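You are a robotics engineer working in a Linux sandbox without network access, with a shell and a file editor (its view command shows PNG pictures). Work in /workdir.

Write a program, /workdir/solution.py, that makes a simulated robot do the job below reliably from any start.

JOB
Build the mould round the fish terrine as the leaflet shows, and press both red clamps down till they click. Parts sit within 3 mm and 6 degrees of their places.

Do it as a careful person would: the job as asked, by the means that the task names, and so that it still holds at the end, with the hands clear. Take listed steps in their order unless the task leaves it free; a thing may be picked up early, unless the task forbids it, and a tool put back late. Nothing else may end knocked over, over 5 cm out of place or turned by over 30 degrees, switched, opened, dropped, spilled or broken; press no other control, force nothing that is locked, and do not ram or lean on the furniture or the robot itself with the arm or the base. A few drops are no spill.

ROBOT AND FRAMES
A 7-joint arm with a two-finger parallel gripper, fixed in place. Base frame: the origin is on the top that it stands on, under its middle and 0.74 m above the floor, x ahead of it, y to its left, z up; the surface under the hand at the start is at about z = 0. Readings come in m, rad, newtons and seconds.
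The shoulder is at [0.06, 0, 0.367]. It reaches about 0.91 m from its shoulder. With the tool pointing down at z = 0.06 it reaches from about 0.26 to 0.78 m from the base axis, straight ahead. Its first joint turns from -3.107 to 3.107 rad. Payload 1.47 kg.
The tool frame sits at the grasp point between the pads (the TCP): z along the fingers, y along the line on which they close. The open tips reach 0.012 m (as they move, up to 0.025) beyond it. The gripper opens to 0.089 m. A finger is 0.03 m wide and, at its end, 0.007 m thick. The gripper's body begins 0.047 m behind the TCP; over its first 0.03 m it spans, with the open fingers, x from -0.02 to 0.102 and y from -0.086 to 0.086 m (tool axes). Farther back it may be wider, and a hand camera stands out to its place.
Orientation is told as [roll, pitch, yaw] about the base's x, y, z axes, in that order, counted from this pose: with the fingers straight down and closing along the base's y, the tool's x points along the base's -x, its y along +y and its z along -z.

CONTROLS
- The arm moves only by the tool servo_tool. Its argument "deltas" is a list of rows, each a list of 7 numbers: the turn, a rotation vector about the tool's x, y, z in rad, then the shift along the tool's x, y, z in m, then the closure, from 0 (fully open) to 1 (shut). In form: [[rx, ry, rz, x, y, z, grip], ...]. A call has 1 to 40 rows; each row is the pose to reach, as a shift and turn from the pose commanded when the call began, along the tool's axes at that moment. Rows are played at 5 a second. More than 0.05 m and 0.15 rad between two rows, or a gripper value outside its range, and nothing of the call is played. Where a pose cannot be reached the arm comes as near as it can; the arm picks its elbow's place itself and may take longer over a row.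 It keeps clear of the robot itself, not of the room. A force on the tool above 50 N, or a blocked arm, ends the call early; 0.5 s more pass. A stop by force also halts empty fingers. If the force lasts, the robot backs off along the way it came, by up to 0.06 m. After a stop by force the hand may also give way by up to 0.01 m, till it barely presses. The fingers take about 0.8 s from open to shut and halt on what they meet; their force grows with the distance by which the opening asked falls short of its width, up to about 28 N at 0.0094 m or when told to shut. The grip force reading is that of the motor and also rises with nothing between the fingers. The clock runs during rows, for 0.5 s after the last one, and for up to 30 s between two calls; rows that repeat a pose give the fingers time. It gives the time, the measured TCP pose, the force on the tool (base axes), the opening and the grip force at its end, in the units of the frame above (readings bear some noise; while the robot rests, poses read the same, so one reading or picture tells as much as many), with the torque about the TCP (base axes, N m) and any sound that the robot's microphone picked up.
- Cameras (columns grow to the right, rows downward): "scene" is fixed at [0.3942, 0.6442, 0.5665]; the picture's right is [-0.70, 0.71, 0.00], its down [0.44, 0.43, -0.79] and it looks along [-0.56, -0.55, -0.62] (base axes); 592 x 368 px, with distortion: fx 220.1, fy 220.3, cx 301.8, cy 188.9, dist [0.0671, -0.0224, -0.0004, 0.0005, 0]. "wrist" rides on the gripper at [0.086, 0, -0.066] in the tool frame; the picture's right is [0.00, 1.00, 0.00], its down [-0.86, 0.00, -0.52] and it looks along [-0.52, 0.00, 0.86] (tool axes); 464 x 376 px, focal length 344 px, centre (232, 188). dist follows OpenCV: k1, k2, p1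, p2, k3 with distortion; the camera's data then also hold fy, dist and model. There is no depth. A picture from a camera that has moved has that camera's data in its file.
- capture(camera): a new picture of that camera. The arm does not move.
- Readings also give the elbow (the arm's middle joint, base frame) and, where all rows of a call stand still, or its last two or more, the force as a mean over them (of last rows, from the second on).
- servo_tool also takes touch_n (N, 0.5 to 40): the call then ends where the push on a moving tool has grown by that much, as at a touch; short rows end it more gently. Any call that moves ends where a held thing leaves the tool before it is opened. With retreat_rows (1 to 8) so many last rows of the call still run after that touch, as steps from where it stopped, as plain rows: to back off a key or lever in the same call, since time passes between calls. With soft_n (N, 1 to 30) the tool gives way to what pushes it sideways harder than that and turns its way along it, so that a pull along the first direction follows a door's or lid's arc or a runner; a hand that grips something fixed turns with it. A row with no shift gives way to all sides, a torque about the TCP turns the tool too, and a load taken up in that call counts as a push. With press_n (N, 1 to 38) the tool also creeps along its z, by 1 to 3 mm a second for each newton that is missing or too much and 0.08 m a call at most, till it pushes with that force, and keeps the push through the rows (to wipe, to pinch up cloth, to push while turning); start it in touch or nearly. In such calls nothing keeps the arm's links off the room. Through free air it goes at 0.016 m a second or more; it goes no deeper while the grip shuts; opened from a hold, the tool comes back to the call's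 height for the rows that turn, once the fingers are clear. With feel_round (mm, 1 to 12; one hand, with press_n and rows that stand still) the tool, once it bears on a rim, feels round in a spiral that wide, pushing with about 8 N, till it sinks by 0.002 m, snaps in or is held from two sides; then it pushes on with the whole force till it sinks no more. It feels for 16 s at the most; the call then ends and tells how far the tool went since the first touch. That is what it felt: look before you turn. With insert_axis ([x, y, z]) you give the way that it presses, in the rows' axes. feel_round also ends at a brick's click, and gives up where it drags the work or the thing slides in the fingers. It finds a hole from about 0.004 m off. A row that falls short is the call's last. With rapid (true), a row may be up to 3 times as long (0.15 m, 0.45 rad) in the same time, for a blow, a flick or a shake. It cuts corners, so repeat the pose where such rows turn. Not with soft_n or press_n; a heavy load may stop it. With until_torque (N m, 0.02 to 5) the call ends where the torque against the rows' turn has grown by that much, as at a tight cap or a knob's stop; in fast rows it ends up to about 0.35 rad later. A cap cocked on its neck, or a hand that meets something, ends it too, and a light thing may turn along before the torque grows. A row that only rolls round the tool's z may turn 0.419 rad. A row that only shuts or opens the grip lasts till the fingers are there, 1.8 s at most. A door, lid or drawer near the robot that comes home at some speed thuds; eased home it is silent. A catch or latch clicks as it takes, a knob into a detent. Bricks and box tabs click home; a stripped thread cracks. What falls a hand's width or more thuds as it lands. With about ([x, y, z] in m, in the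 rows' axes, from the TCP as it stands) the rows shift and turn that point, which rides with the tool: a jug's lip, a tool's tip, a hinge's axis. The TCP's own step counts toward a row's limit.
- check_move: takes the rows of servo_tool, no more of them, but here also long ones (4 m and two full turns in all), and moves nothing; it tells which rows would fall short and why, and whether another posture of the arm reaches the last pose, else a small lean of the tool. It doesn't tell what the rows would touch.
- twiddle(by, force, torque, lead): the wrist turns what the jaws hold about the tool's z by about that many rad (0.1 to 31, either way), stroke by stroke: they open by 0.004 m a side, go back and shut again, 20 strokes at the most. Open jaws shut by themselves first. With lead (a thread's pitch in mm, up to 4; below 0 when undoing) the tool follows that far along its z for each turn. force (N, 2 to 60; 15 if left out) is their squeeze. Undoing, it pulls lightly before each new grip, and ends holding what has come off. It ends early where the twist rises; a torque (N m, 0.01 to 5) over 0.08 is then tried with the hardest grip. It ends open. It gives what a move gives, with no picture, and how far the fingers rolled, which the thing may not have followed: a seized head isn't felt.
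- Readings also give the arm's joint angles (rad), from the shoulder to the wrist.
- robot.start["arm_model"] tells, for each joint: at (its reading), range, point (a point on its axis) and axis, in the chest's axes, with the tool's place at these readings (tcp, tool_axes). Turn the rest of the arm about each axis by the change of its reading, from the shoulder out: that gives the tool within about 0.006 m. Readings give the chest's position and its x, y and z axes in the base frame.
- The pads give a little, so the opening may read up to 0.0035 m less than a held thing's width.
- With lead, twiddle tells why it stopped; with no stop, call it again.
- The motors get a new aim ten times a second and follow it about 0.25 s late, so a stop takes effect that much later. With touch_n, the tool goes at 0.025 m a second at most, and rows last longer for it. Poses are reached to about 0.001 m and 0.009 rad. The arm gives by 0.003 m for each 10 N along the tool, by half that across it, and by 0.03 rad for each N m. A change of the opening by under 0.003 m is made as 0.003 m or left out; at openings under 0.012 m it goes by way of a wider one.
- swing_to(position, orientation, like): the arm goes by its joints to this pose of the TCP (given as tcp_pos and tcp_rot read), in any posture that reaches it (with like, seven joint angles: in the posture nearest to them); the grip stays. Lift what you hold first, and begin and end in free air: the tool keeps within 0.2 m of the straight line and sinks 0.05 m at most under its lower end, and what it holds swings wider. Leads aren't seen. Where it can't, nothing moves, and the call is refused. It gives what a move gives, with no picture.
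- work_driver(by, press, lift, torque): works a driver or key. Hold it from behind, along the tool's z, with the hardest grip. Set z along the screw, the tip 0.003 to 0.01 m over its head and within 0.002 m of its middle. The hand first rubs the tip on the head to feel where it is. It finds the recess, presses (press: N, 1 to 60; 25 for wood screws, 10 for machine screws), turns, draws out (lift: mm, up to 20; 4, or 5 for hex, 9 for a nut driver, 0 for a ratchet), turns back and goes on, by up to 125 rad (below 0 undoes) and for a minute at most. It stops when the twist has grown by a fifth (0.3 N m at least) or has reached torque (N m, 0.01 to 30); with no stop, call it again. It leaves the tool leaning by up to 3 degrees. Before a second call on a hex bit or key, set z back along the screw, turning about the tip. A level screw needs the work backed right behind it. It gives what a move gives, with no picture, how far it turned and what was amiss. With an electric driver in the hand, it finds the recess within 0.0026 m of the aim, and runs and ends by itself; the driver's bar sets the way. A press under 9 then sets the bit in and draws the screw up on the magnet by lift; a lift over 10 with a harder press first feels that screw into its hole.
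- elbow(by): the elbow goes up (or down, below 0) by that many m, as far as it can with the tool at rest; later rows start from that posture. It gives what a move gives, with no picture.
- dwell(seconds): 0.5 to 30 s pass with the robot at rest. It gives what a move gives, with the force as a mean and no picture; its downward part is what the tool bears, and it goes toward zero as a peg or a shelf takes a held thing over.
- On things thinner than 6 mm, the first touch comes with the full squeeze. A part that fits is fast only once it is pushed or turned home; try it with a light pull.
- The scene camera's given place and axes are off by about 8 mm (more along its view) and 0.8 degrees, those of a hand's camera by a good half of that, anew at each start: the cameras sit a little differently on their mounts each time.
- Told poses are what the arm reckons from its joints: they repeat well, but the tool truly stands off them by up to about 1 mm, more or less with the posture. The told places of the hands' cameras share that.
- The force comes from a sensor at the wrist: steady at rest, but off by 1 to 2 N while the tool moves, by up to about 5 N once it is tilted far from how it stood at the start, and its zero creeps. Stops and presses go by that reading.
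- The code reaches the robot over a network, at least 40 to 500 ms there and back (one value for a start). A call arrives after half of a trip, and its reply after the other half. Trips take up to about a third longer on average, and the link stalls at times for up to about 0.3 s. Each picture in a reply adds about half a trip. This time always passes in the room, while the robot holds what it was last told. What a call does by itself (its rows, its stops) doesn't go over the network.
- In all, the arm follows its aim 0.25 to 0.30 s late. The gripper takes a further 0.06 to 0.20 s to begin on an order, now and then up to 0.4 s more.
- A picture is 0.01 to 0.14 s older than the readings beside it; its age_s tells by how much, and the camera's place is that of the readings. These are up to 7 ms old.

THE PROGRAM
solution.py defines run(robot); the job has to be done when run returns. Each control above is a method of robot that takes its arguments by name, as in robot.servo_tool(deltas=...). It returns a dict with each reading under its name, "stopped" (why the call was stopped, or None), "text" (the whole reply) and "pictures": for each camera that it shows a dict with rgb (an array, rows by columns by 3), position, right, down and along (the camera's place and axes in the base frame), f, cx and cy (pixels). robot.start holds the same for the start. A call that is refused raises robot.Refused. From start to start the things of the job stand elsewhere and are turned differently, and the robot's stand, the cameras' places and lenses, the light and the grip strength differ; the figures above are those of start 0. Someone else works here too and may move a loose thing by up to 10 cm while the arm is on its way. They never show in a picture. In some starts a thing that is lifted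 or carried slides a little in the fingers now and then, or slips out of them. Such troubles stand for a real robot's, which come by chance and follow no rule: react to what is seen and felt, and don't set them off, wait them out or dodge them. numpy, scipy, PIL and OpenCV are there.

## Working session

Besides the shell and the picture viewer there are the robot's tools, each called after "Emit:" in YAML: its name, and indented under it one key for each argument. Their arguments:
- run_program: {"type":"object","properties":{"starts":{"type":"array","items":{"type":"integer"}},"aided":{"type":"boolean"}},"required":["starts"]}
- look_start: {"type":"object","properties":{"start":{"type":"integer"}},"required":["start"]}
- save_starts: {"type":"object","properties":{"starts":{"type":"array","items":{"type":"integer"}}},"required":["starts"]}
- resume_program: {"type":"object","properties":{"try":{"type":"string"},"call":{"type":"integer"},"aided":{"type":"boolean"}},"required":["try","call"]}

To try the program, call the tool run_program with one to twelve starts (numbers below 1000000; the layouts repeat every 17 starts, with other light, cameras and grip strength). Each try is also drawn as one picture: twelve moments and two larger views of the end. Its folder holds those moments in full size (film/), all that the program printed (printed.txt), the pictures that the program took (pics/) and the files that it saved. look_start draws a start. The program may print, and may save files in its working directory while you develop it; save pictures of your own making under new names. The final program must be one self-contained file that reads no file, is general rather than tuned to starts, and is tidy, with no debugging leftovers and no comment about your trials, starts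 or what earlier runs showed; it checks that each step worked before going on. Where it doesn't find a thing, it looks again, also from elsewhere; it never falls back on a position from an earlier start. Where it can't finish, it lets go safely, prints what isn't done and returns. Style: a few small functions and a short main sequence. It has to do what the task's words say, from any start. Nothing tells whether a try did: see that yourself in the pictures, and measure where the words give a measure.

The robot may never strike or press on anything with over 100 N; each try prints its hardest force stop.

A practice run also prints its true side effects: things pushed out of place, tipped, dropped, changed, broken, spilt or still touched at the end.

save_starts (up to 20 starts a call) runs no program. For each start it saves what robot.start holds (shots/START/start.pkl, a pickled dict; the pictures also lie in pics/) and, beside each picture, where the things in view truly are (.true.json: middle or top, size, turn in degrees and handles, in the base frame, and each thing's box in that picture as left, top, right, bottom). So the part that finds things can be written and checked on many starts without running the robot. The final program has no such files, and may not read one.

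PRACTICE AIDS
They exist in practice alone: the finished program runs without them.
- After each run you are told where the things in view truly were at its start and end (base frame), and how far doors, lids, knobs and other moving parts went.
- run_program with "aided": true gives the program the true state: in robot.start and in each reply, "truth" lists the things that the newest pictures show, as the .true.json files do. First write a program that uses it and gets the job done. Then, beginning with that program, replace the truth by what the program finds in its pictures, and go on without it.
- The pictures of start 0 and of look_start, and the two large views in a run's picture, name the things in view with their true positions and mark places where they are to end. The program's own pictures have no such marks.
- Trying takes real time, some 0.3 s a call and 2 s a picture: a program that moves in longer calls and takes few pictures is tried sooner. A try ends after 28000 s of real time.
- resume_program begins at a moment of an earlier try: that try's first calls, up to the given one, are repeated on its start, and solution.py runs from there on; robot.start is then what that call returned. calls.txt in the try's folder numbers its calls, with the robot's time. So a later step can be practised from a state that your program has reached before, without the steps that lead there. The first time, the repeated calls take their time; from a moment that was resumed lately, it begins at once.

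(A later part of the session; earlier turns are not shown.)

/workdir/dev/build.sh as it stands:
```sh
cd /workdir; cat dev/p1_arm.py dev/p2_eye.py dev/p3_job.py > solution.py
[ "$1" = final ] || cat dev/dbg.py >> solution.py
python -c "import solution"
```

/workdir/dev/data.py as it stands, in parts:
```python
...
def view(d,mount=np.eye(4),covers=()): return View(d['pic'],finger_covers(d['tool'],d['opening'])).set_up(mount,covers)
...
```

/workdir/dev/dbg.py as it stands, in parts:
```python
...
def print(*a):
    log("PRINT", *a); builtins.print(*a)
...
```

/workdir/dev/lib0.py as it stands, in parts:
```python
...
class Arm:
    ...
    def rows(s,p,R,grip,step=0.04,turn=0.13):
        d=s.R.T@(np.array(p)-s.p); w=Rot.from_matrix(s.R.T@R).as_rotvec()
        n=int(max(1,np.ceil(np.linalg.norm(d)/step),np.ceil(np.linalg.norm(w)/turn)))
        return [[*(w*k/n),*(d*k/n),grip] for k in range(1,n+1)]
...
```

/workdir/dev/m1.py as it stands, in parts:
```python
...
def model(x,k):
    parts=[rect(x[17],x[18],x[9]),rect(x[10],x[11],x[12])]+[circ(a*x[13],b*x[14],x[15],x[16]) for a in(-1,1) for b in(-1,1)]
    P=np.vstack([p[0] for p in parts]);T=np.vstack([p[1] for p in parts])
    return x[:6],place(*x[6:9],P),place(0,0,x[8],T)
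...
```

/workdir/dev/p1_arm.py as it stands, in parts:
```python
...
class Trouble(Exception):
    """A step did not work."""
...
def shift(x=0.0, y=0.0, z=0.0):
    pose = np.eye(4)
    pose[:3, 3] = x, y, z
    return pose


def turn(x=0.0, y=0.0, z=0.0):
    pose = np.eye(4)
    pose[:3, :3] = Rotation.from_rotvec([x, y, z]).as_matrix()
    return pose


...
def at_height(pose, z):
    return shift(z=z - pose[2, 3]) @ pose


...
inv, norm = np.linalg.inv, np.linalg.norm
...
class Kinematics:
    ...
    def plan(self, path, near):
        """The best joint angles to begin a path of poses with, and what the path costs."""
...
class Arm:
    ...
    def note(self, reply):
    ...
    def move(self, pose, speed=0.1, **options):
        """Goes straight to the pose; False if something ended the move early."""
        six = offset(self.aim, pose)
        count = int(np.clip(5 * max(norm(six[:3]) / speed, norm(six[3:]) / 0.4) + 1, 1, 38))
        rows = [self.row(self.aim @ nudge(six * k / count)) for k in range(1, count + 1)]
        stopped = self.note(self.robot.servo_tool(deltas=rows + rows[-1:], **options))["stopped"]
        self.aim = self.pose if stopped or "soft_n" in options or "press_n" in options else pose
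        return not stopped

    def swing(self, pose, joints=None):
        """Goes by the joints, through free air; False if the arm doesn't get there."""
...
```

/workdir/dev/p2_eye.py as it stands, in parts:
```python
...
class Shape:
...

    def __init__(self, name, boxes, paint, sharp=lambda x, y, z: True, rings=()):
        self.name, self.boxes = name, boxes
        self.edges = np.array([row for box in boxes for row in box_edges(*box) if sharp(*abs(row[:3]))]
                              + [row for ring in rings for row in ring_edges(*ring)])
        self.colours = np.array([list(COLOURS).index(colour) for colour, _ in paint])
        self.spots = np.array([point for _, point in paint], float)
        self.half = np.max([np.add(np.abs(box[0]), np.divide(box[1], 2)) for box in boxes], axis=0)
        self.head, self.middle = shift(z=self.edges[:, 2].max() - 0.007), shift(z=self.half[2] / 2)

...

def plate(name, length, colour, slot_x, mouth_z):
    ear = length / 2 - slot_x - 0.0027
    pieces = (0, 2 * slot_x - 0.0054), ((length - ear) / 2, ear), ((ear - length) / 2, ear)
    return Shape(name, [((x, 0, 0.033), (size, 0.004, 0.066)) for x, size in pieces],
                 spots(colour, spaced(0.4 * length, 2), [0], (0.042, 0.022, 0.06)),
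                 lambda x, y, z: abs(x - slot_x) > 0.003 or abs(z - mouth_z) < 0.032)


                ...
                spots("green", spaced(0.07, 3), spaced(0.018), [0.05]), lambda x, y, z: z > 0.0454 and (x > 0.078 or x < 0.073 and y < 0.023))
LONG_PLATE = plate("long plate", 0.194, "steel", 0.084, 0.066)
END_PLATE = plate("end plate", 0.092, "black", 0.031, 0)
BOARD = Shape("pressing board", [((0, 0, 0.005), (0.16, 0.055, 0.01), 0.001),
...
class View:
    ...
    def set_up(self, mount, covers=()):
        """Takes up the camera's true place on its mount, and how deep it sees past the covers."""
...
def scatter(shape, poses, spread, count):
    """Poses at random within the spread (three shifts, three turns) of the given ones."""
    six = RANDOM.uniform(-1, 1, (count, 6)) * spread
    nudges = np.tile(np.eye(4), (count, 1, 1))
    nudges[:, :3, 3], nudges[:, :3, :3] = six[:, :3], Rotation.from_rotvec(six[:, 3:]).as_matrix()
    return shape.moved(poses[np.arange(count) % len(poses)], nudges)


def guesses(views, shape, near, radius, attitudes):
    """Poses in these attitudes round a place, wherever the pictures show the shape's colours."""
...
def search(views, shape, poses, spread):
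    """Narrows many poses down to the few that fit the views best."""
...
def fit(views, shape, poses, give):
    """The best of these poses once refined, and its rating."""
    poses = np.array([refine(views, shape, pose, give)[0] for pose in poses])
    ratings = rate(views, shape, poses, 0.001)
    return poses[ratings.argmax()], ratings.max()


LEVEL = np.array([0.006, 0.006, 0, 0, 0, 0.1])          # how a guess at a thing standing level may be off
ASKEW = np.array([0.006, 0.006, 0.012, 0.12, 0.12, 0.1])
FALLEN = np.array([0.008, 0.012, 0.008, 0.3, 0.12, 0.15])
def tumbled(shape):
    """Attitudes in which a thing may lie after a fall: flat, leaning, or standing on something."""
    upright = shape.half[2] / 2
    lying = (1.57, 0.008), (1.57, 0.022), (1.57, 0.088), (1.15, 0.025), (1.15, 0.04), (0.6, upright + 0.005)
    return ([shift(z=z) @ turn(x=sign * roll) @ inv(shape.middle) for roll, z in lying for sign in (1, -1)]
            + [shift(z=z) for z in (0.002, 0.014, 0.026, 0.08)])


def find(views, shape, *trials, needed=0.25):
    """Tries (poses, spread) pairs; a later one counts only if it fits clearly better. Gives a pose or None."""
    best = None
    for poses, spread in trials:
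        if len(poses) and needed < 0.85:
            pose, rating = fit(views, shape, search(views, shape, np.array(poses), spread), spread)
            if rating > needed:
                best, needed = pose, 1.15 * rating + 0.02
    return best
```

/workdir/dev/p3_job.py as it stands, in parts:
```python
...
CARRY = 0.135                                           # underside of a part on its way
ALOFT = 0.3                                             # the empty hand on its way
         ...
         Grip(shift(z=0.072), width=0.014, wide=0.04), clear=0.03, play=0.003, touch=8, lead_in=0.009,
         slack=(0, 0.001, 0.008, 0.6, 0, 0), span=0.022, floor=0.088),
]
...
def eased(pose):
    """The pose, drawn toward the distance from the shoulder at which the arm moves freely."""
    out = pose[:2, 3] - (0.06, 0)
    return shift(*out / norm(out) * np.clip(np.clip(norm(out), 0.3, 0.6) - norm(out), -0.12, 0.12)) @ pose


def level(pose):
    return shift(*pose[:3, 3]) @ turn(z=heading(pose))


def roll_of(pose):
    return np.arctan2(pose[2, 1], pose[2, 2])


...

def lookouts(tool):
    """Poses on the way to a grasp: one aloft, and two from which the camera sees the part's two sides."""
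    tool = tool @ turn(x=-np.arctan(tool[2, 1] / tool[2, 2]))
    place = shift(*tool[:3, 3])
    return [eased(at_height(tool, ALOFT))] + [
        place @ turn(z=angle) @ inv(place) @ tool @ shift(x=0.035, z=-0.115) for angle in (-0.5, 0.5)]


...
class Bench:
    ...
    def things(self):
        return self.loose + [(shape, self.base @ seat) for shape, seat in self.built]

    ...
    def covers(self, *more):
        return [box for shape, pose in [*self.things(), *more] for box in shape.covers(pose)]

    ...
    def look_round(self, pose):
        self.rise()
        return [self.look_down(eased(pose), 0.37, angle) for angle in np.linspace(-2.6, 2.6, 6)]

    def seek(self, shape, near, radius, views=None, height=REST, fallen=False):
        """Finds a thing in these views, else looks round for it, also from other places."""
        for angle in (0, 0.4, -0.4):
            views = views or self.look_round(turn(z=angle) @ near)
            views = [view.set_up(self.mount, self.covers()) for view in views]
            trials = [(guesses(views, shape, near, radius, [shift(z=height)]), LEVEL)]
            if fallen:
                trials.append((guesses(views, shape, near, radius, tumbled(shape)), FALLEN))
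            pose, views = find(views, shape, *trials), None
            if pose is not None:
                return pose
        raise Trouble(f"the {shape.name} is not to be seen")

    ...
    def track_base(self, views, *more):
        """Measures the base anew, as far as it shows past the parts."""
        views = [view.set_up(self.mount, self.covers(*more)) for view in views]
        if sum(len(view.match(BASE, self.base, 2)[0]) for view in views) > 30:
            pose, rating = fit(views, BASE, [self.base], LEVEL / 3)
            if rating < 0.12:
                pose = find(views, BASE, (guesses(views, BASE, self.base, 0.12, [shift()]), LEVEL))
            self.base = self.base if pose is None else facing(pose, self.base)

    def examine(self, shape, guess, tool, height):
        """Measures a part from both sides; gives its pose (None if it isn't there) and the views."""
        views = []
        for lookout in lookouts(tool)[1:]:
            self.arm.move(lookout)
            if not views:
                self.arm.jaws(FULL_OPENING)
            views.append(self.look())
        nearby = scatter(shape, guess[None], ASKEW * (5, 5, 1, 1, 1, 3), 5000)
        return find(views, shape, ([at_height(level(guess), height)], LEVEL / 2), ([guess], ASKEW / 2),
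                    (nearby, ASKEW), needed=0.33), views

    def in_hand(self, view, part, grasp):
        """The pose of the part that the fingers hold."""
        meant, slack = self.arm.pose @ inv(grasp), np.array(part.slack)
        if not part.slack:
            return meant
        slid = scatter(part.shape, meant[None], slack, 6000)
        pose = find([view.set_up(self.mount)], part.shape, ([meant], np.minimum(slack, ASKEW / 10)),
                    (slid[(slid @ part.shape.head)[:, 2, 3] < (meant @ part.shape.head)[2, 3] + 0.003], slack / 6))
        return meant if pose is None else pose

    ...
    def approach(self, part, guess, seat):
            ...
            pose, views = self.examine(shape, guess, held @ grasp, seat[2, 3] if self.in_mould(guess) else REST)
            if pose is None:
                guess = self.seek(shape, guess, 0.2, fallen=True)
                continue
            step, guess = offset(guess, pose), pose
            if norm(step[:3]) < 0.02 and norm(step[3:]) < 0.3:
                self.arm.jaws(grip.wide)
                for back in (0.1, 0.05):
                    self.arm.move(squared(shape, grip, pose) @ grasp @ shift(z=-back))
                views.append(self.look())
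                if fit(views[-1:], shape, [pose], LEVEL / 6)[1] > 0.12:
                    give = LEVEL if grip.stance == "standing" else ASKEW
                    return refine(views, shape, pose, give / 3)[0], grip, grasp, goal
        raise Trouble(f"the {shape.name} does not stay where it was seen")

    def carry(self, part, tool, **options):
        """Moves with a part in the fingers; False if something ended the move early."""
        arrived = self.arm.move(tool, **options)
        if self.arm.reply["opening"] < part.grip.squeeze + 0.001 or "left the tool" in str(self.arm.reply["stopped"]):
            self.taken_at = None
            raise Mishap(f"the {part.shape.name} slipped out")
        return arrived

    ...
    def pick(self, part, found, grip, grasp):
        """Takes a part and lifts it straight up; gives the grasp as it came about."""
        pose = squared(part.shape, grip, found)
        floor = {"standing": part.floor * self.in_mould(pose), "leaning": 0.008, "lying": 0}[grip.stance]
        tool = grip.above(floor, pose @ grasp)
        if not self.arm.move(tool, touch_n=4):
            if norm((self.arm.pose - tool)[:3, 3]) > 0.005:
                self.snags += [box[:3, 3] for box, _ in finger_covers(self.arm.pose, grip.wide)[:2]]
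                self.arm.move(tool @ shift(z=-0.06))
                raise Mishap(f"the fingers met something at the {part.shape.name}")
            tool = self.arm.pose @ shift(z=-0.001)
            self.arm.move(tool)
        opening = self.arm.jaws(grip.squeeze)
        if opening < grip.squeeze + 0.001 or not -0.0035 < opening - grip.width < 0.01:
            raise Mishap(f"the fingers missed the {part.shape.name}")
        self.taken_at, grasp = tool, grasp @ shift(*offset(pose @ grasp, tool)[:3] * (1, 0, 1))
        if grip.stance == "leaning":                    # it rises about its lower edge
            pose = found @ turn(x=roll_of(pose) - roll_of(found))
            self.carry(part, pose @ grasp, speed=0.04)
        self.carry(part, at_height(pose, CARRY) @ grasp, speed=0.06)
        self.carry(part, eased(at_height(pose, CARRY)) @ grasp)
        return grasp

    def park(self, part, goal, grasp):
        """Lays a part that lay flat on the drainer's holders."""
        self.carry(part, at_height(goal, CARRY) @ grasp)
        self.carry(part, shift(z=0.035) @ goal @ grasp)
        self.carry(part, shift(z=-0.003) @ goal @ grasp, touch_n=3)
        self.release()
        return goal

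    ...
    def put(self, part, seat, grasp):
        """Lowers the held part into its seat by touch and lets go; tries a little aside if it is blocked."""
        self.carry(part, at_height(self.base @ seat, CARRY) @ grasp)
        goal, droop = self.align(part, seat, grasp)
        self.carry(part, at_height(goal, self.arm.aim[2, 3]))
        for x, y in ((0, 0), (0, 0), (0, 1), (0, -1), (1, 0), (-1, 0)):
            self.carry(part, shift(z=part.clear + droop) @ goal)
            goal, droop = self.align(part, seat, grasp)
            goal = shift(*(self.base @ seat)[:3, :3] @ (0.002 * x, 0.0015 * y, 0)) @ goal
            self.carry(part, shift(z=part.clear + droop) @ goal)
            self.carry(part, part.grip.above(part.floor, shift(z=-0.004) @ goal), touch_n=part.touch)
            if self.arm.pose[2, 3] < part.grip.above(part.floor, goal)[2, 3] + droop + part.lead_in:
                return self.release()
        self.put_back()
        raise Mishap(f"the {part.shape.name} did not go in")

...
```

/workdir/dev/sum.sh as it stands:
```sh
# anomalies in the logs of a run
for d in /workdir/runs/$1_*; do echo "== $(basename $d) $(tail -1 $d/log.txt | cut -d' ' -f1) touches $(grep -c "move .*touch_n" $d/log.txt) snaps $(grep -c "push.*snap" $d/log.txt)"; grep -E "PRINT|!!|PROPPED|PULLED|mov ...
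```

```bash
cd /workdir; python - <<'E'
def rep(a,b):
    global s
    assert s.count(a)==1,(s.count(a),a)
    s=s.replace(a,b)
def cut(a,b,new):
    global s
    i=s.index(a); j=s.index(b,i) if b else len(s); s=s[:i]+new+s[j:]
p='dev/p2_eye.py'; s=open(p).read()
cut('def find(',None,'''def find(views, shape, *trials):
    """Tries (poses, spread, rating needed); a later trial counts only if it fits clearly better. Gives a pose or None."""
    best, bar = None, 0
    for poses, spread, needed in trials:
        if len(poses) and bar < 0.85:
            pose, rating = fit(views, shape, search(views, shape, np.array(poses), spread), spread)
            if rating > max(needed, bar):
                best, bar = pose, 1.15 * rating + 0.02
    return best
''')
rep('''rings=()):
        self.name, self.boxes = name, boxes
''','''rings=(), sure=0.25):
        self.name, self.boxes = name, boxes
        self.sure = sure                                # a rating that other things don't reach by chance
''')
rep('def plate(name, length, colour, slot_x, mouth_z):','def plate(name, length, colour, slot_x, mouth_z, sure):')
rep('abs(z - mouth_z) < 0.032)','abs(z - mouth_z) < 0.032, sure=sure)')
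rep('"steel", 0.084, 0.066)','"steel", 0.084, 0.066, sure=0.47)')
rep('"black", 0.031, 0)','"black", 0.031, 0, sure=0.38)')
open(p,'w').write(s)

p='dev/p1_arm.py'; s=open(p).read()
rep('''        """Goes straight to the pose; False if something ended the move early."""''','''        """Goes straight to the pose; False if the move ends early or falls short."""''')
rep('''        stopped = self.note(self.robot.servo_tool(deltas=rows + rows[-1:], **options))["stopped"]
        self.aim = self.pose if stopped or "soft_n" in options or "press_n" in options else pose
        return not stopped
''','''        stopped = self.note(self.robot.servo_tool(deltas=rows + rows[-1:], **options))["stopped"]
        arrived = not stopped and norm((self.pose - pose)[:3, 3]) < 0.008
        self.aim = pose if arrived and "press_n" not in options else self.pose
        return arrived
''')
open(p,'w').write(s)

p='dev/p3_job.py'; s=open(p).read()
cut('''        for angle in (0, 0.4, -0.4):
            views = views or''','''            pose, views = find(views''','''        for angle, wider in ((0, 1), (0.4, 1.6), (-0.4, 1.6)):
            views = views or self.look_round(turn(z=angle) @ near)
            views = [view.set_up(self.mount, self.covers()) for view in views]
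            trials = [(guesses(views, shape, near, wider * radius, [shift(z=height)]), LEVEL, shape.sure if fallen else 0.25)]
            if fallen:
                trials.append((guesses(views, shape, near, wider * radius, tumbled(shape)), FALLEN, shape.sure))
''')
rep('''[shift()]), LEVEL))''','''[shift()]), LEVEL, 0.25))''')
rep('''        return find(views, shape, ([at_height(level(guess), height)], LEVEL / 2), ([guess], ASKEW / 2),
                    (nearby, ASKEW), needed=0.33), views''','''        return find(views, shape, ([at_height(level(guess), height)], LEVEL / 2, 0.33), ([guess], ASKEW / 2, 0.33),
                    (nearby, ASKEW, shape.sure + 0.06)), views''')
rep('''            self.arm.move(lookout)
''','''            self.arm.move(lookout, **caution(guess))
''')
rep('''@ grasp @ shift(z=-back))''','''@ grasp @ shift(z=-back), **caution(pose))''')
rep('''def lookouts(tool):''','''def caution(pose):
    """Options for moving near a part: by touch, where it has fallen among other things."""
    return {} if abs(roll_of(pose)) < 0.3 else {"touch_n": 10}


def lookouts(tool):''')
cut('''        slid = scatter(part.shape, meant[None], slack, 6000)''','''        return meant if pose is None else pose''','''        slack[3] += 100 * max(0, self.arm.reply["opening"] - part.grip.width - 0.001)       # held corner to corner
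        slid = scatter(part.shape, meant[None], slack, 6000)
        slid = slid[(slid @ part.shape.head)[:, 2, 3] < (meant @ part.shape.head)[2, 3] + 0.003]
        pose = find([view.set_up(self.mount)], part.shape,
                    ([meant], np.minimum(slack, ASKEW / 10), 0.25), (slid, slack / 6, 0.25))
''')
rep('slack=(0, 0.001, 0.008, 0.6, 0, 0)','slack=(0, 0.001, 0.008, 0.07, 0, 0)')
rep('''            self.carry(part, pose @ grasp, speed=0.04)
''','''            self.taken_at = pose @ grasp
            self.carry(part, self.taken_at, speed=0.04)
''')
rep('''    def park(self, part, goal, grasp):''','''    def haul(self, part, goal, grasp):
        """Brings the held part above its goal: straight, or by the joints where the arm can't follow that way."""
        tool = at_height(goal, CARRY) @ grasp
        if not self.carry(part, tool):
            aloft = eased(at_height(tool, ALOFT + 0.05))
            self.carry(part, eased(at_height(self.arm.aim, ALOFT + 0.05)))
            self.arm.swing(aloft, self.arm.model.plan([aloft, tool, goal @ grasp], self.arm.joints)[0])
            self.carry(part, tool)
            if norm((self.arm.pose - tool)[:3, 3]) > 0.03:
                raise Trouble(f"the place for the {part.shape.name} is out of reach")

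    def park(self, part, goal, grasp):''')
rep('''        self.carry(part, at_height(goal, CARRY) @ grasp)
        self.carry(part, shift(z=0.035)''','''        self.haul(part, goal, grasp)
        self.carry(part, shift(z=0.035)''')
rep('''        self.carry(part, at_height(self.base @ seat, CARRY) @ grasp)
''','''        self.haul(part, self.base @ seat, grasp)
''')
open(p,'w').write(s)
E
sh dev/build.sh; grep -h -E "move True" runs/03[12]_*/log.txt | python -c "
import sys,re,numpy as np
v=[np.linalg.norm([float(x) for x in re.search(r'\} \[(.*?)\]',l)[1].split()]) for l in sys.stdin]; print(np.sort(v)[-8:])"
```

```text
[0.00284429 0.00299833 0.00398121 0.00432435 0.0059203  0.00607371
 0.00650999 0.11794359]
```

Emit:
run_program:
  starts: [17,18,19,20,21,22,23,24,25,26]
  aided: true

```text
start 17: the program ran to its end; ended at 770 s after 343 calls; force stops 0; side effects: none; picture: runs/033_start17/film.png
truly, at the start (base frame, m): mould base middle [0.338, -0.028, 0.016], turned -141.0 degrees; long side plate middle [0.549, 0.131, 0.037], turned -135.0 degrees; end plate middle [0.538, 0.223, 0.037], turned -135.0 degrees; long side plate middle [0.6, 0.08, 0.037], turned -135.0 degrees; end plate middle [0.457, 0.141, 0.037], turned -135.0 degrees; fish terrine middle [0.124, -0.194, 0.029], turned -135.0 degrees; pressing board middle [0.178, -0.248, 0.022], turned -135.0 degrees; bridge clamp middle [0.221, -0.292, 0.051], turned -45.0 degrees; bridge clamp middle [0.258, -0.328, 0.051], turned -45.0 degrees; plate drainer middle [0.549, 0.131, 0.01], turned -135.0 degrees; napkin middle [0.743, 0.376, 0.016], its own corners [[0.779, 0.357, 0.001], [0.776, 0.282, 0.015], [0.613, 0.262, 0.001], [0.749, 0.518, 0.001]], 37%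 lying open
truly, at the end (base frame, m): mould base middle [0.338, -0.028, 0.016], turned -141.0 degrees; long side plate middle [0.358, -0.052, 0.049], turned -142.0 degrees; end plate middle [0.273, -0.08, 0.049], turned 129.0 degrees; long side plate middle [0.319, -0.003, 0.049], turned -141.0 degrees; end plate middle [0.404, 0.025, 0.049], turned 129.0 degrees; fish terrine middle [0.338, -0.028, 0.051], turned -141.0 degrees; pressing board middle [0.339, -0.028, 0.094], turned -141.0 degrees; bridge clamp middle [0.377, 0.003, 0.063], turned 39.0 degrees; bridge clamp middle [0.299, -0.059, 0.063], turned 39.0 degrees; terrine mould leaflet middle [0.549, -0.272, 0.133], turned -135.0 degrees; terrine tray middle [0.186, -0.257, 0.009], turned -135.0 degrees; plate drainer middle [0.549, 0.131, 0.01], turned -135.0 degrees
the end plate slipped out; trying again

start 18: the program ran to its end; ended at 700 s after 348 calls; force stops 0; side effects: none; picture: runs/033_start18/film.png
truly, at the start (base frame, m): mould base middle [0.396, -0.205, 0.016], turned -94.0 degrees; long side plate middle [0.654, -0.333, 0.037], turned 174.0 degrees; end plate middle [0.72, -0.268, 0.037], turned 174.0 degrees; long side plate middle [0.646, -0.404, 0.037], turned 174.0 degrees; end plate middle [0.604, -0.255, 0.037], turned 174.0 degrees; fish terrine middle [0.15, -0.225, 0.029], turned 180.0 degrees; pressing board middle [0.15, -0.301, 0.022], turned 180.0 degrees; bridge clamp middle [0.15, -0.363, 0.051], turned -90.0 degrees; bridge clamp middle [0.15, -0.415, 0.051], turned -90.0 degrees; terrine tray middle [0.15, -0.313, 0.009], turned 180.0 degrees; terrine mould leaflet middle [0.413, -0.584, 0.133], turned 179.0 degrees; plate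 drainer middle [0.654, -0.333, 0.01], turned 174.0 degrees
truly, at the end (base frame, m): mould base middle [0.396, -0.205, 0.016], turned -94.0 degrees; long side plate middle [0.427, -0.208, 0.049], turned 86.0 degrees; end plate middle [0.39, -0.289, 0.049], turned 176.0 degrees; long side plate middle [0.365, -0.203, 0.049], turned -94.0 degrees; end plate middle [0.403, -0.121, 0.049], turned 176.0 degrees; fish terrine middle [0.396, -0.204, 0.051], turned -94.0 degrees; pressing board middle [0.396, -0.205, 0.094], turned -94.0 degrees; bridge clamp middle [0.392, -0.255, 0.063], turned -94.0 degrees; bridge clamp middle [0.4, -0.155, 0.063], turned -94.0 degrees; terrine tray middle [0.15, -0.313, 0.009], turned 180.0 degrees; terrine mould leaflet middle [0.413, -0.584, 0.133], turned 179.0 degrees; plate drainer middle [0.654, -0.333, 0.01], turned 174.0 degrees

start 19: the program ran to its end; ended at 1416 s after 742 calls; force stops 0; side effects: none; picture: runs/033_start19/film.png
truly, at the start (base frame, m): mould base middle [0.433, -0.172, 0.016], turned 174.0 degrees; long side plate middle [0.69, -0.293, 0.037], turned -180.0 degrees; end plate middle [0.748, -0.221, 0.037], turned -180.0 degrees; long side plate middle [0.69, -0.365, 0.037], turned -180.0 degrees; end plate middle [0.632, -0.221, 0.037], turned -180.0 degrees; fish terrine middle [0.156, -0.221, 0.029], turned -179.0 degrees; pressing board middle [0.157, -0.297, 0.022], turned -179.0 degrees; bridge clamp middle [0.158, -0.358, 0.051], turned -89.0 degrees; bridge clamp middle [0.159, -0.41, 0.051], turned -89.0 degrees; terrine tray middle [0.157, -0.309, 0.009], turned -179.0 degrees; terrine mould leaflet middle [0.477, -0.568, 0.133], turned 179.0 degrees
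truly, at the end (base frame, m): mould base middle [0.433, -0.172, 0.016], turned 174.0 degrees; long side plate middle [0.436, -0.141, 0.049], turned 174.0 degrees; end plate middle [0.517, -0.181, 0.049], turned -96.0 degrees; long side plate middle [0.429, -0.203, 0.049], turned 174.0 degrees; end plate middle [0.349, -0.163, 0.049], turned -96.0 degrees; fish terrine middle [0.434, -0.172, 0.051], turned 174.0 degrees; pressing board middle [0.43, -0.172, 0.094], turned 174.0 degrees; bridge clamp middle [0.383, -0.167, 0.063], turned -6.0 degrees; bridge clamp middle [0.476, -0.179, 0.063], turned -6.0 degrees; plate drainer middle [0.69, -0.29, 0.01], turned 180.0 degrees
the long plate slipped out; trying again
the fingers met something at the clamp; trying again
the fingers met something at the clamp; trying again
the fingers met something at the clamp; trying again
the fingers met something at the clamp; trying again
the fingers met something at the clamp; trying again
the fingers met something at the clamp; trying again
the fingers met something at the clamp; trying again
the fingers met something at the clamp; trying again
the fingers met something at the clamp; trying again
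the fingers met something at the clamp; trying again
the fingers met something at the clamp; trying again
the fingers met something at the clamp; trying again
the fingers met something at the clamp; trying again
Stopped: the clamp does not come to sit in its place. Not done: clamp.

start 20: the program ran to its end; ended at 801 s after 356 calls; force stops 0; side effects: none; picture: runs/033_start20/film.png
truly, at the start (base frame, m): mould base middle [0.213, 0.364, 0.016], turned 157.0 degrees; long side plate middle [0.259, 0.627, 0.037], turned -101.0 degrees; end plate middle [0.199, 0.697, 0.037], turned -101.0 degrees; long side plate middle [0.33, 0.613, 0.037], turned -101.0 degrees; end plate middle [0.178, 0.583, 0.037], turned -101.0 degrees; fish terrine middle [0.172, 0.108, 0.029], turned -89.0 degrees; pressing board middle [0.248, 0.108, 0.022], turned -89.0 degrees; bridge clamp middle [0.309, 0.109, 0.051], turned 1.0 degrees; bridge clamp middle [0.361, 0.109, 0.051], turned 1.0 degrees; plate drainer middle [0.259, 0.627, 0.01], turned -101.0 degrees
truly, at the end (base frame, m): mould base middle [0.213, 0.364, 0.016], turned 157.0 degrees; long side plate middle [0.226, 0.393, 0.049], turned -23.0 degrees; end plate middle [0.29, 0.331, 0.049], turned -114.0 degrees; long side plate middle [0.201, 0.336, 0.049], turned -23.0 degrees; end plate middle [0.136, 0.397, 0.049], turned -113.0 degrees; fish terrine middle [0.213, 0.365, 0.051], turned -24.0 degrees; pressing board middle [0.212, 0.364, 0.094], turned 157.0 degrees; bridge clamp middle [0.167, 0.384, 0.063], turned -23.0 degrees; bridge clamp middle [0.259, 0.344, 0.063], turned -23.0 degrees; terrine mould leaflet middle [0.533, 0.289, 0.133], turned -89.0 degrees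; terrine tray middle [0.303, 0.106, 0.009], turned -90.0 degrees; plate drainer middle [0.259, 0.627, 0.01], turned -101.0 degrees

start 21: the program ran to its end; ended at 1054 s after 473 calls; force stops 0; side effects: none; picture: runs/033_start21/film.png
truly, at the start (base frame, m): mould base middle [0.41, 0.077, 0.016], turned 119.0 degrees; long side plate middle [0.619, 0.218, 0.037], turned -134.0 degrees; end plate middle [0.607, 0.31, 0.037], turned -134.0 degrees; long side plate middle [0.67, 0.168, 0.037], turned -134.0 degrees; end plate middle [0.526, 0.226, 0.037], turned -134.0 degrees; fish terrine middle [0.194, -0.053, 0.029], turned -135.0 degrees; pressing board middle [0.248, -0.107, 0.022], turned -135.0 degrees; bridge clamp middle [0.292, -0.15, 0.051], turned -45.0 degrees; bridge clamp middle [0.328, -0.187, 0.051], turned -45.0 degrees; plate drainer middle [0.619, 0.218, 0.01], turned -134.0 degrees; terrine mould leaflet middle [0.658, -0.084, 0.133], turned -134.0 degrees
truly, at the end (base frame, m): mould base middle [0.41, 0.077, 0.016], turned 119.0 degrees; long side plate middle [0.383, 0.062, 0.049], turned -61.0 degrees; end plate middle [0.452, 0.004, 0.049], turned -150.0 degrees; long side plate middle [0.437, 0.092, 0.049], turned -61.0 degrees; end plate middle [0.369, 0.151, 0.049], turned -150.0 degrees; fish terrine middle [0.411, 0.077, 0.051], turned -60.0 degrees; pressing board middle [0.411, 0.077, 0.094], turned -61.0 degrees; bridge clamp middle [0.435, 0.033, 0.063], turned -61.0 degrees; bridge clamp middle [0.386, 0.12, 0.063], turned -60.0 degrees; terrine mould leaflet middle [0.658, -0.085, 0.133], turned -134.0 degrees; terrine tray middle [0.267, -0.127, 0.009], turned -135.0 degrees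; plate drainer middle [0.617, 0.219, 0.01], turned -134.0 degrees
the long plate slipped out; trying again

start 22: the program ran to its end; ended at 933 s after 455 calls; force stops 0; side effects: none; picture: runs/033_start22/film.png
truly, at the start (base frame, m): mould base middle [0.334, 0.003, 0.016], turned -29.0 degrees; long side plate middle [0.562, 0.117, 0.037], turned -135.0 degrees; end plate middle [0.551, 0.209, 0.037], turned -135.0 degrees; long side plate middle [0.613, 0.066, 0.037], turned -135.0 degrees; end plate middle [0.47, 0.126, 0.037], turned -135.0 degrees; fish terrine middle [0.145, -0.175, 0.029], turned -136.0 degrees; pressing board middle [0.198, -0.23, 0.022], turned -136.0 degrees; bridge clamp middle [0.241, -0.274, 0.051], turned -46.0 degrees; bridge clamp middle [0.278, -0.311, 0.051], turned -46.0 degrees; plate drainer middle [0.562, 0.117, 0.01], turned -135.0 degrees; napkin middle [0.743, 0.376, 0.016], its own corners [[0.779, 0.357, 0.001], [0.776, 0.282, 0.015], [0.613, 0.262, 0.001], [0.749, 0.518, 0.001]], 37% lying open
truly, at the end (base frame, m): mould base middle [0.334, 0.003, 0.016], turned -29.0 degrees; long side plate middle [0.35, 0.03, 0.049], turned 151.0 degrees; end plate middle [0.409, -0.038, 0.049], turned -119.0 degrees; long side plate middle [0.319, -0.024, 0.049], turned 151.0 degrees; end plate middle [0.261, 0.044, 0.049], turned -119.0 degrees; fish terrine middle [0.336, 0.002, 0.051], turned -29.0 degrees; pressing board middle [0.337, 0.002, 0.094], turned -29.0 degrees; bridge clamp middle [0.285, 0.029, 0.064], turned -29.0 degrees; bridge clamp middle [0.273, -0.312, 0.051], turned -46.0 degrees; plate drainer middle [0.562, 0.117, 0.01], turned -135.0 degrees; terrine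 mould leaflet middle [0.521, -0.282, 0.133], turned -135.0 degrees; terrine tray middle [0.204, -0.24, 0.009], turned -136.0 degrees
the long plate slipped out; trying again
Stopped: a clamp does not click. Not done: clamp, clamp.

start 23: the program ran to its end; ended at 749 s after 345 calls; force stops 0; side effects: none; picture: runs/033_start23/film.png
truly, at the start (base frame, m): mould base middle [0.384, -0.005, 0.016], turned -13.0 degrees; long side plate middle [0.602, 0.157, 0.037], turned -131.0 degrees; end plate middle [0.586, 0.248, 0.037], turned -131.0 degrees; long side plate middle [0.656, 0.109, 0.037], turned -131.0 degrees; end plate middle [0.51, 0.16, 0.037], turned -131.0 degrees; fish terrine middle [0.158, -0.156, 0.029], turned -133.0 degrees; pressing board middle [0.213, -0.208, 0.022], turned -133.0 degrees; bridge clamp middle [0.257, -0.251, 0.051], turned -43.0 degrees; bridge clamp middle [0.295, -0.286, 0.051], turned -43.0 degrees; terrine tray middle [0.221, -0.216, 0.009], turned -133.0 degrees; terrine mould leaflet middle [0.607, -0.202, 0.133], turned -132.0 degrees
truly, at the end (base frame, m): mould base middle [0.384, -0.005, 0.016], turned -13.0 degrees; long side plate middle [0.391, 0.025, 0.049], turned 167.0 degrees; end plate middle [0.466, -0.023, 0.049], turned -103.0 degrees; long side plate middle [0.377, -0.035, 0.049], turned 167.0 degrees; end plate middle [0.302, 0.013, 0.049], turned -103.0 degrees; fish terrine middle [0.387, -0.004, 0.051], turned -13.0 degrees; pressing board middle [0.383, -0.005, 0.094], turned -13.0 degrees; bridge clamp middle [0.335, 0.006, 0.063], turned -13.0 degrees; bridge clamp middle [0.433, -0.016, 0.063], turned -13.0 degrees; terrine mould leaflet middle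 [0.608, -0.202, 0.133], turned -132.0 degrees; plate drainer middle [0.602, 0.157, 0.01], turned -131.0 degrees; terrine tray middle [0.251, -0.247, 0.009], turned -134.0 degrees

start 24: the program ran to its end; ended at 649 s after 312 calls; force stops 0; side effects: none; picture: runs/033_start24/film.png
truly, at the start (base frame, m): mould base middle [0.307, -0.319, 0.016], turned -82.0 degrees; long side plate middle [0.564, -0.293, 0.037], turned 176.0 degrees; end plate middle [0.627, -0.226, 0.037], turned 176.0 degrees; long side plate middle [0.559, -0.365, 0.037], turned 176.0 degrees; end plate middle [0.512, -0.217, 0.037], turned 176.0 degrees; fish terrine middle [0.05, -0.225, 0.029], turned 180.0 degrees; pressing board middle [0.05, -0.301, 0.022], turned 180.0 degrees; bridge clamp middle [0.05, -0.363, 0.051], turned -90.0 degrees; bridge clamp middle [0.05, -0.414, 0.051], turned -90.0 degrees; plate drainer middle [0.564, -0.293, 0.01], turned 176.0 degrees; terrine mould leaflet middle [0.297, -0.574, 0.133], turned 179.0 degrees; terrine tray middle [0.05, -0.313, 0.009], turned -180.0 degrees
truly, at the end (base frame, m): mould base middle [0.307, -0.319, 0.016], turned -82.0 degrees; long side plate middle [0.338, -0.314, 0.049], turned 98.0 degrees; end plate middle [0.319, -0.402, 0.049], turned -172.0 degrees; long side plate middle [0.276, -0.323, 0.049], turned 98.0 degrees; end plate middle [0.295, -0.236, 0.049], turned -172.0 degrees; fish terrine middle [0.308, -0.32, 0.051], turned -82.0 degrees; pressing board middle [0.307, -0.319, 0.094], turned -82.0 degrees; bridge clamp middle [0.3, -0.269, 0.063], turned -82.0 degrees; bridge clamp middle [0.314, -0.368, 0.063], turned -82.0 degrees; terrine mould leaflet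 middle [0.297, -0.574, 0.133], turned 179.0 degrees; plate drainer middle [0.564, -0.293, 0.01], turned 176.0 degrees; terrine tray middle [0.05, -0.313, 0.009], turned -180.0 degrees

start 25: the program ran to its end; ended at 682 s after 313 calls; force stops 0; side effects: none; picture: runs/033_start25/film.png
truly, at the start (base frame, m): mould base middle [0.491, 0.042, 0.016], turned -132.0 degrees; long side plate middle [0.657, 0.241, 0.037], turned -137.0 degrees; end plate middle [0.65, 0.333, 0.037], turned -137.0 degrees; long side plate middle [0.706, 0.188, 0.037], turned -137.0 degrees; end plate middle [0.565, 0.254, 0.037], turned -137.0 degrees; fish terrine middle [0.23, -0.088, 0.029], turned -135.0 degrees; pressing board middle [0.284, -0.142, 0.022], turned -135.0 degrees; bridge clamp middle [0.327, -0.186, 0.051], turned -45.0 degrees; bridge clamp middle [0.364, -0.222, 0.051], turned -45.0 degrees; terrine mould leaflet middle [0.672, -0.133, 0.133], turned -136.0 degrees; terrine tray middle [0.292, -0.151, 0.009], turned -135.0 degrees
truly, at the end (base frame, m): mould base middle [0.491, 0.042, 0.016], turned -132.0 degrees; long side plate middle [0.515, 0.021, 0.049], turned -132.0 degrees; end plate middle [0.436, -0.021, 0.049], turned 138.0 degrees; long side plate middle [0.468, 0.062, 0.049], turned -132.0 degrees; end plate middle [0.548, 0.105, 0.049], turned 139.0 degrees; fish terrine middle [0.492, 0.042, 0.051], turned -132.0 degrees; pressing board middle [0.494, 0.043, 0.094], turned -131.0 degrees; bridge clamp middle [0.458, 0.004, 0.063], turned 48.0 degrees; bridge clamp middle [0.524, 0.079, 0.063], turned 48.0 degrees; terrine mould leaflet middle [0.672, -0.133, 0.133], turned -136.0 degrees; terrine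 tray middle [0.292, -0.15, 0.009], turned -135.0 degrees; plate drainer middle [0.657, 0.241, 0.01], turned -137.0 degrees

start 26: the program ran to its end; ended at 726 s after 342 calls; force stops 0; side effects: none; picture: runs/033_start26/film.png
truly, at the start (base frame, m): mould base middle [0.217, 0.41, 0.016], turned -172.0 degrees; long side plate middle [0.321, 0.667, 0.037], turned -92.0 degrees; end plate middle [0.251, 0.728, 0.037], turned -92.0 degrees; long side plate middle [0.393, 0.665, 0.037], turned -92.0 degrees; end plate middle [0.246, 0.612, 0.037], turned -92.0 degrees; fish terrine middle [0.22, 0.172, 0.029], turned -90.0 degrees; pressing board middle [0.296, 0.172, 0.022], turned -90.0 degrees; bridge clamp middle [0.358, 0.172, 0.051], turned 0.0 degrees; bridge clamp middle [0.41, 0.172, 0.051], turned 0.0 degrees; plate drainer middle [0.321, 0.667, 0.01], turned -92.0 degrees
truly, at the end (base frame, m): mould base middle [0.217, 0.41, 0.016], turned -172.0 degrees; long side plate middle [0.221, 0.379, 0.049], turned -172.0 degrees; end plate middle [0.134, 0.398, 0.049], turned -82.0 degrees; long side plate middle [0.213, 0.441, 0.049], turned 8.0 degrees; end plate middle [0.3, 0.422, 0.049], turned -82.0 degrees; fish terrine middle [0.217, 0.409, 0.051], turned 8.0 degrees; pressing board middle [0.219, 0.411, 0.094], turned -172.0 degrees; bridge clamp middle [0.167, 0.403, 0.063], turned 8.0 degrees; bridge clamp middle [0.266, 0.417, 0.063], turned 8.0 degrees; terrine tray middle [0.308, 0.172, 0.009], turned -90.0 degrees; plate drainer middle [0.321, 0.667, 0.01], turned -92.0 degrees
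the fingers missed the pressing board; trying again
```

```bash
cd /workdir; sh dev/sum.sh 033 130 | grep -v -E "dropped; trying|left the tool"
```

```text
== 033_start17 [88|766s] touches 19 snaps 2
[47|360s] PRINT the end plate slipped out; trying again
== 033_start18 [90|698s] touches 18 snaps 2
[90|698s]   move False {} [-0.0004  0.0016 -0.0084] 0.0  None
== 033_start19 [222|1416s] touches 36 snaps 1
[52|309s] PRINT the long plate slipped out; trying again
[93|672s]   move False {} [-0.0028  0.0004 -0.0082] 0.0  None
[105|754s] !! NOT SEATED clamp [-0.0012  0.013  -0.0021  0.1083 -0.0066  0.002 ] err [ 0.8  0.7 -1. ] -0.0 tilt 6.2/6
[108|782s] PRINT the fingers met something at the clamp; trying again
[117|834s] PRINT the fingers met something at the clamp; trying again
[126|886s] PRINT the fingers met something at the clamp; trying again
[135|938s] PRINT the fingers met something at the clamp; trying again
[144|987s] PRINT the fingers met something at the clamp; trying again
[153|1040s] PRINT the fingers met something at the clamp; trying again
[162|1090s] PRINT the fingers met something at the clamp; trying again
[171|1142s] PRINT the fingers met something at the clamp; trying again
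[180|1193s] PRINT the fingers met something at the clamp; trying again
[189|1244s] PRINT the fingers met something at the clamp; trying again
[198|1295s] PRINT the fingers met something at the clamp; trying again
[207|1345s] PRINT the fingers met something at the clamp; trying again
[216|1396s] PRINT the fingers met something at the clamp; trying again
[222|1416s] PRINT Stopped: the clamp does not come to sit in its place. Not done: clamp.
== 033_start20 [85|797s] touches 19 snaps 2
[29|189s] PULLED [0.044  0.0004]
== 033_start21 [128|1050s] touches 32 snaps 2
[29|180s] PULLED [ 0.0171 -0.0169]
[36|250s] !! NOT SEATED terrine [0.0055 0.0005 0.     0.     0.     0.0053] err [-0.3 -0.   0. ] 0.5 tilt 0.0/0
[46|353s] PRINT the long plate slipped out; trying again
[74|578s] PROPPED long plate
== 033_start22 [116|931s] touches 31 snaps 0
[29|172s] PULLED [ 0.0063 -0.0064]
[46|342s] PRINT the long plate slipped out; trying again
[89|710s] !! NOT SEATED clamp [0.001  0.0047 0.     0.     0.     0.0019] err [ 0.3 -3.7  1.5] 0.0 tilt 0.0/6
[98|776s] !! NOT SEATED clamp [0.0003 0.0033 0.     0.     0.     0.0009] err [ 1.6 -4.9  1.5] 0.0 tilt 0.0/7
[107|842s] !! NOT SEATED clamp [0.0006 0.0034 0.     0.     0.     0.0014] err [ 0.8 -4.4  1.5] 0.0 tilt 0.0/7
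[116|930s] PRINT Stopped: a clamp does not click. Not done: clamp, clamp.
[116|931s]   move False {} [-0.0024  0.0004 -0.0103] 0.0  None
== 033_start23 [85|746s] touches 19 snaps 2
[29|177s] PULLED [ 0.0319 -0.0303]
[85|746s]   move False {} [-0.0028  0.0002 -0.0084] 0.0  None
== 033_start24 [79|647s] touches 18 snaps 2
[79|647s]   move False {} [-0.0003  0.0027 -0.0088] 0.0  None
== 033_start25 [79|680s] touches 18 snaps 2
[72|598s]   move False {} [-0.0023 -0.0013 -0.0099] 0.0  None
[79|680s]   move False {} [-0.0026  0.0004 -0.0076] 0.0  None
== 033_start26 [88|722s] touches 19 snaps 2
[61|478s] PRINT the fingers missed the pressing board; trying again
[81|647s]   move False {} [-0.0011 -0.0018 -0.0091] 0.0  None
```

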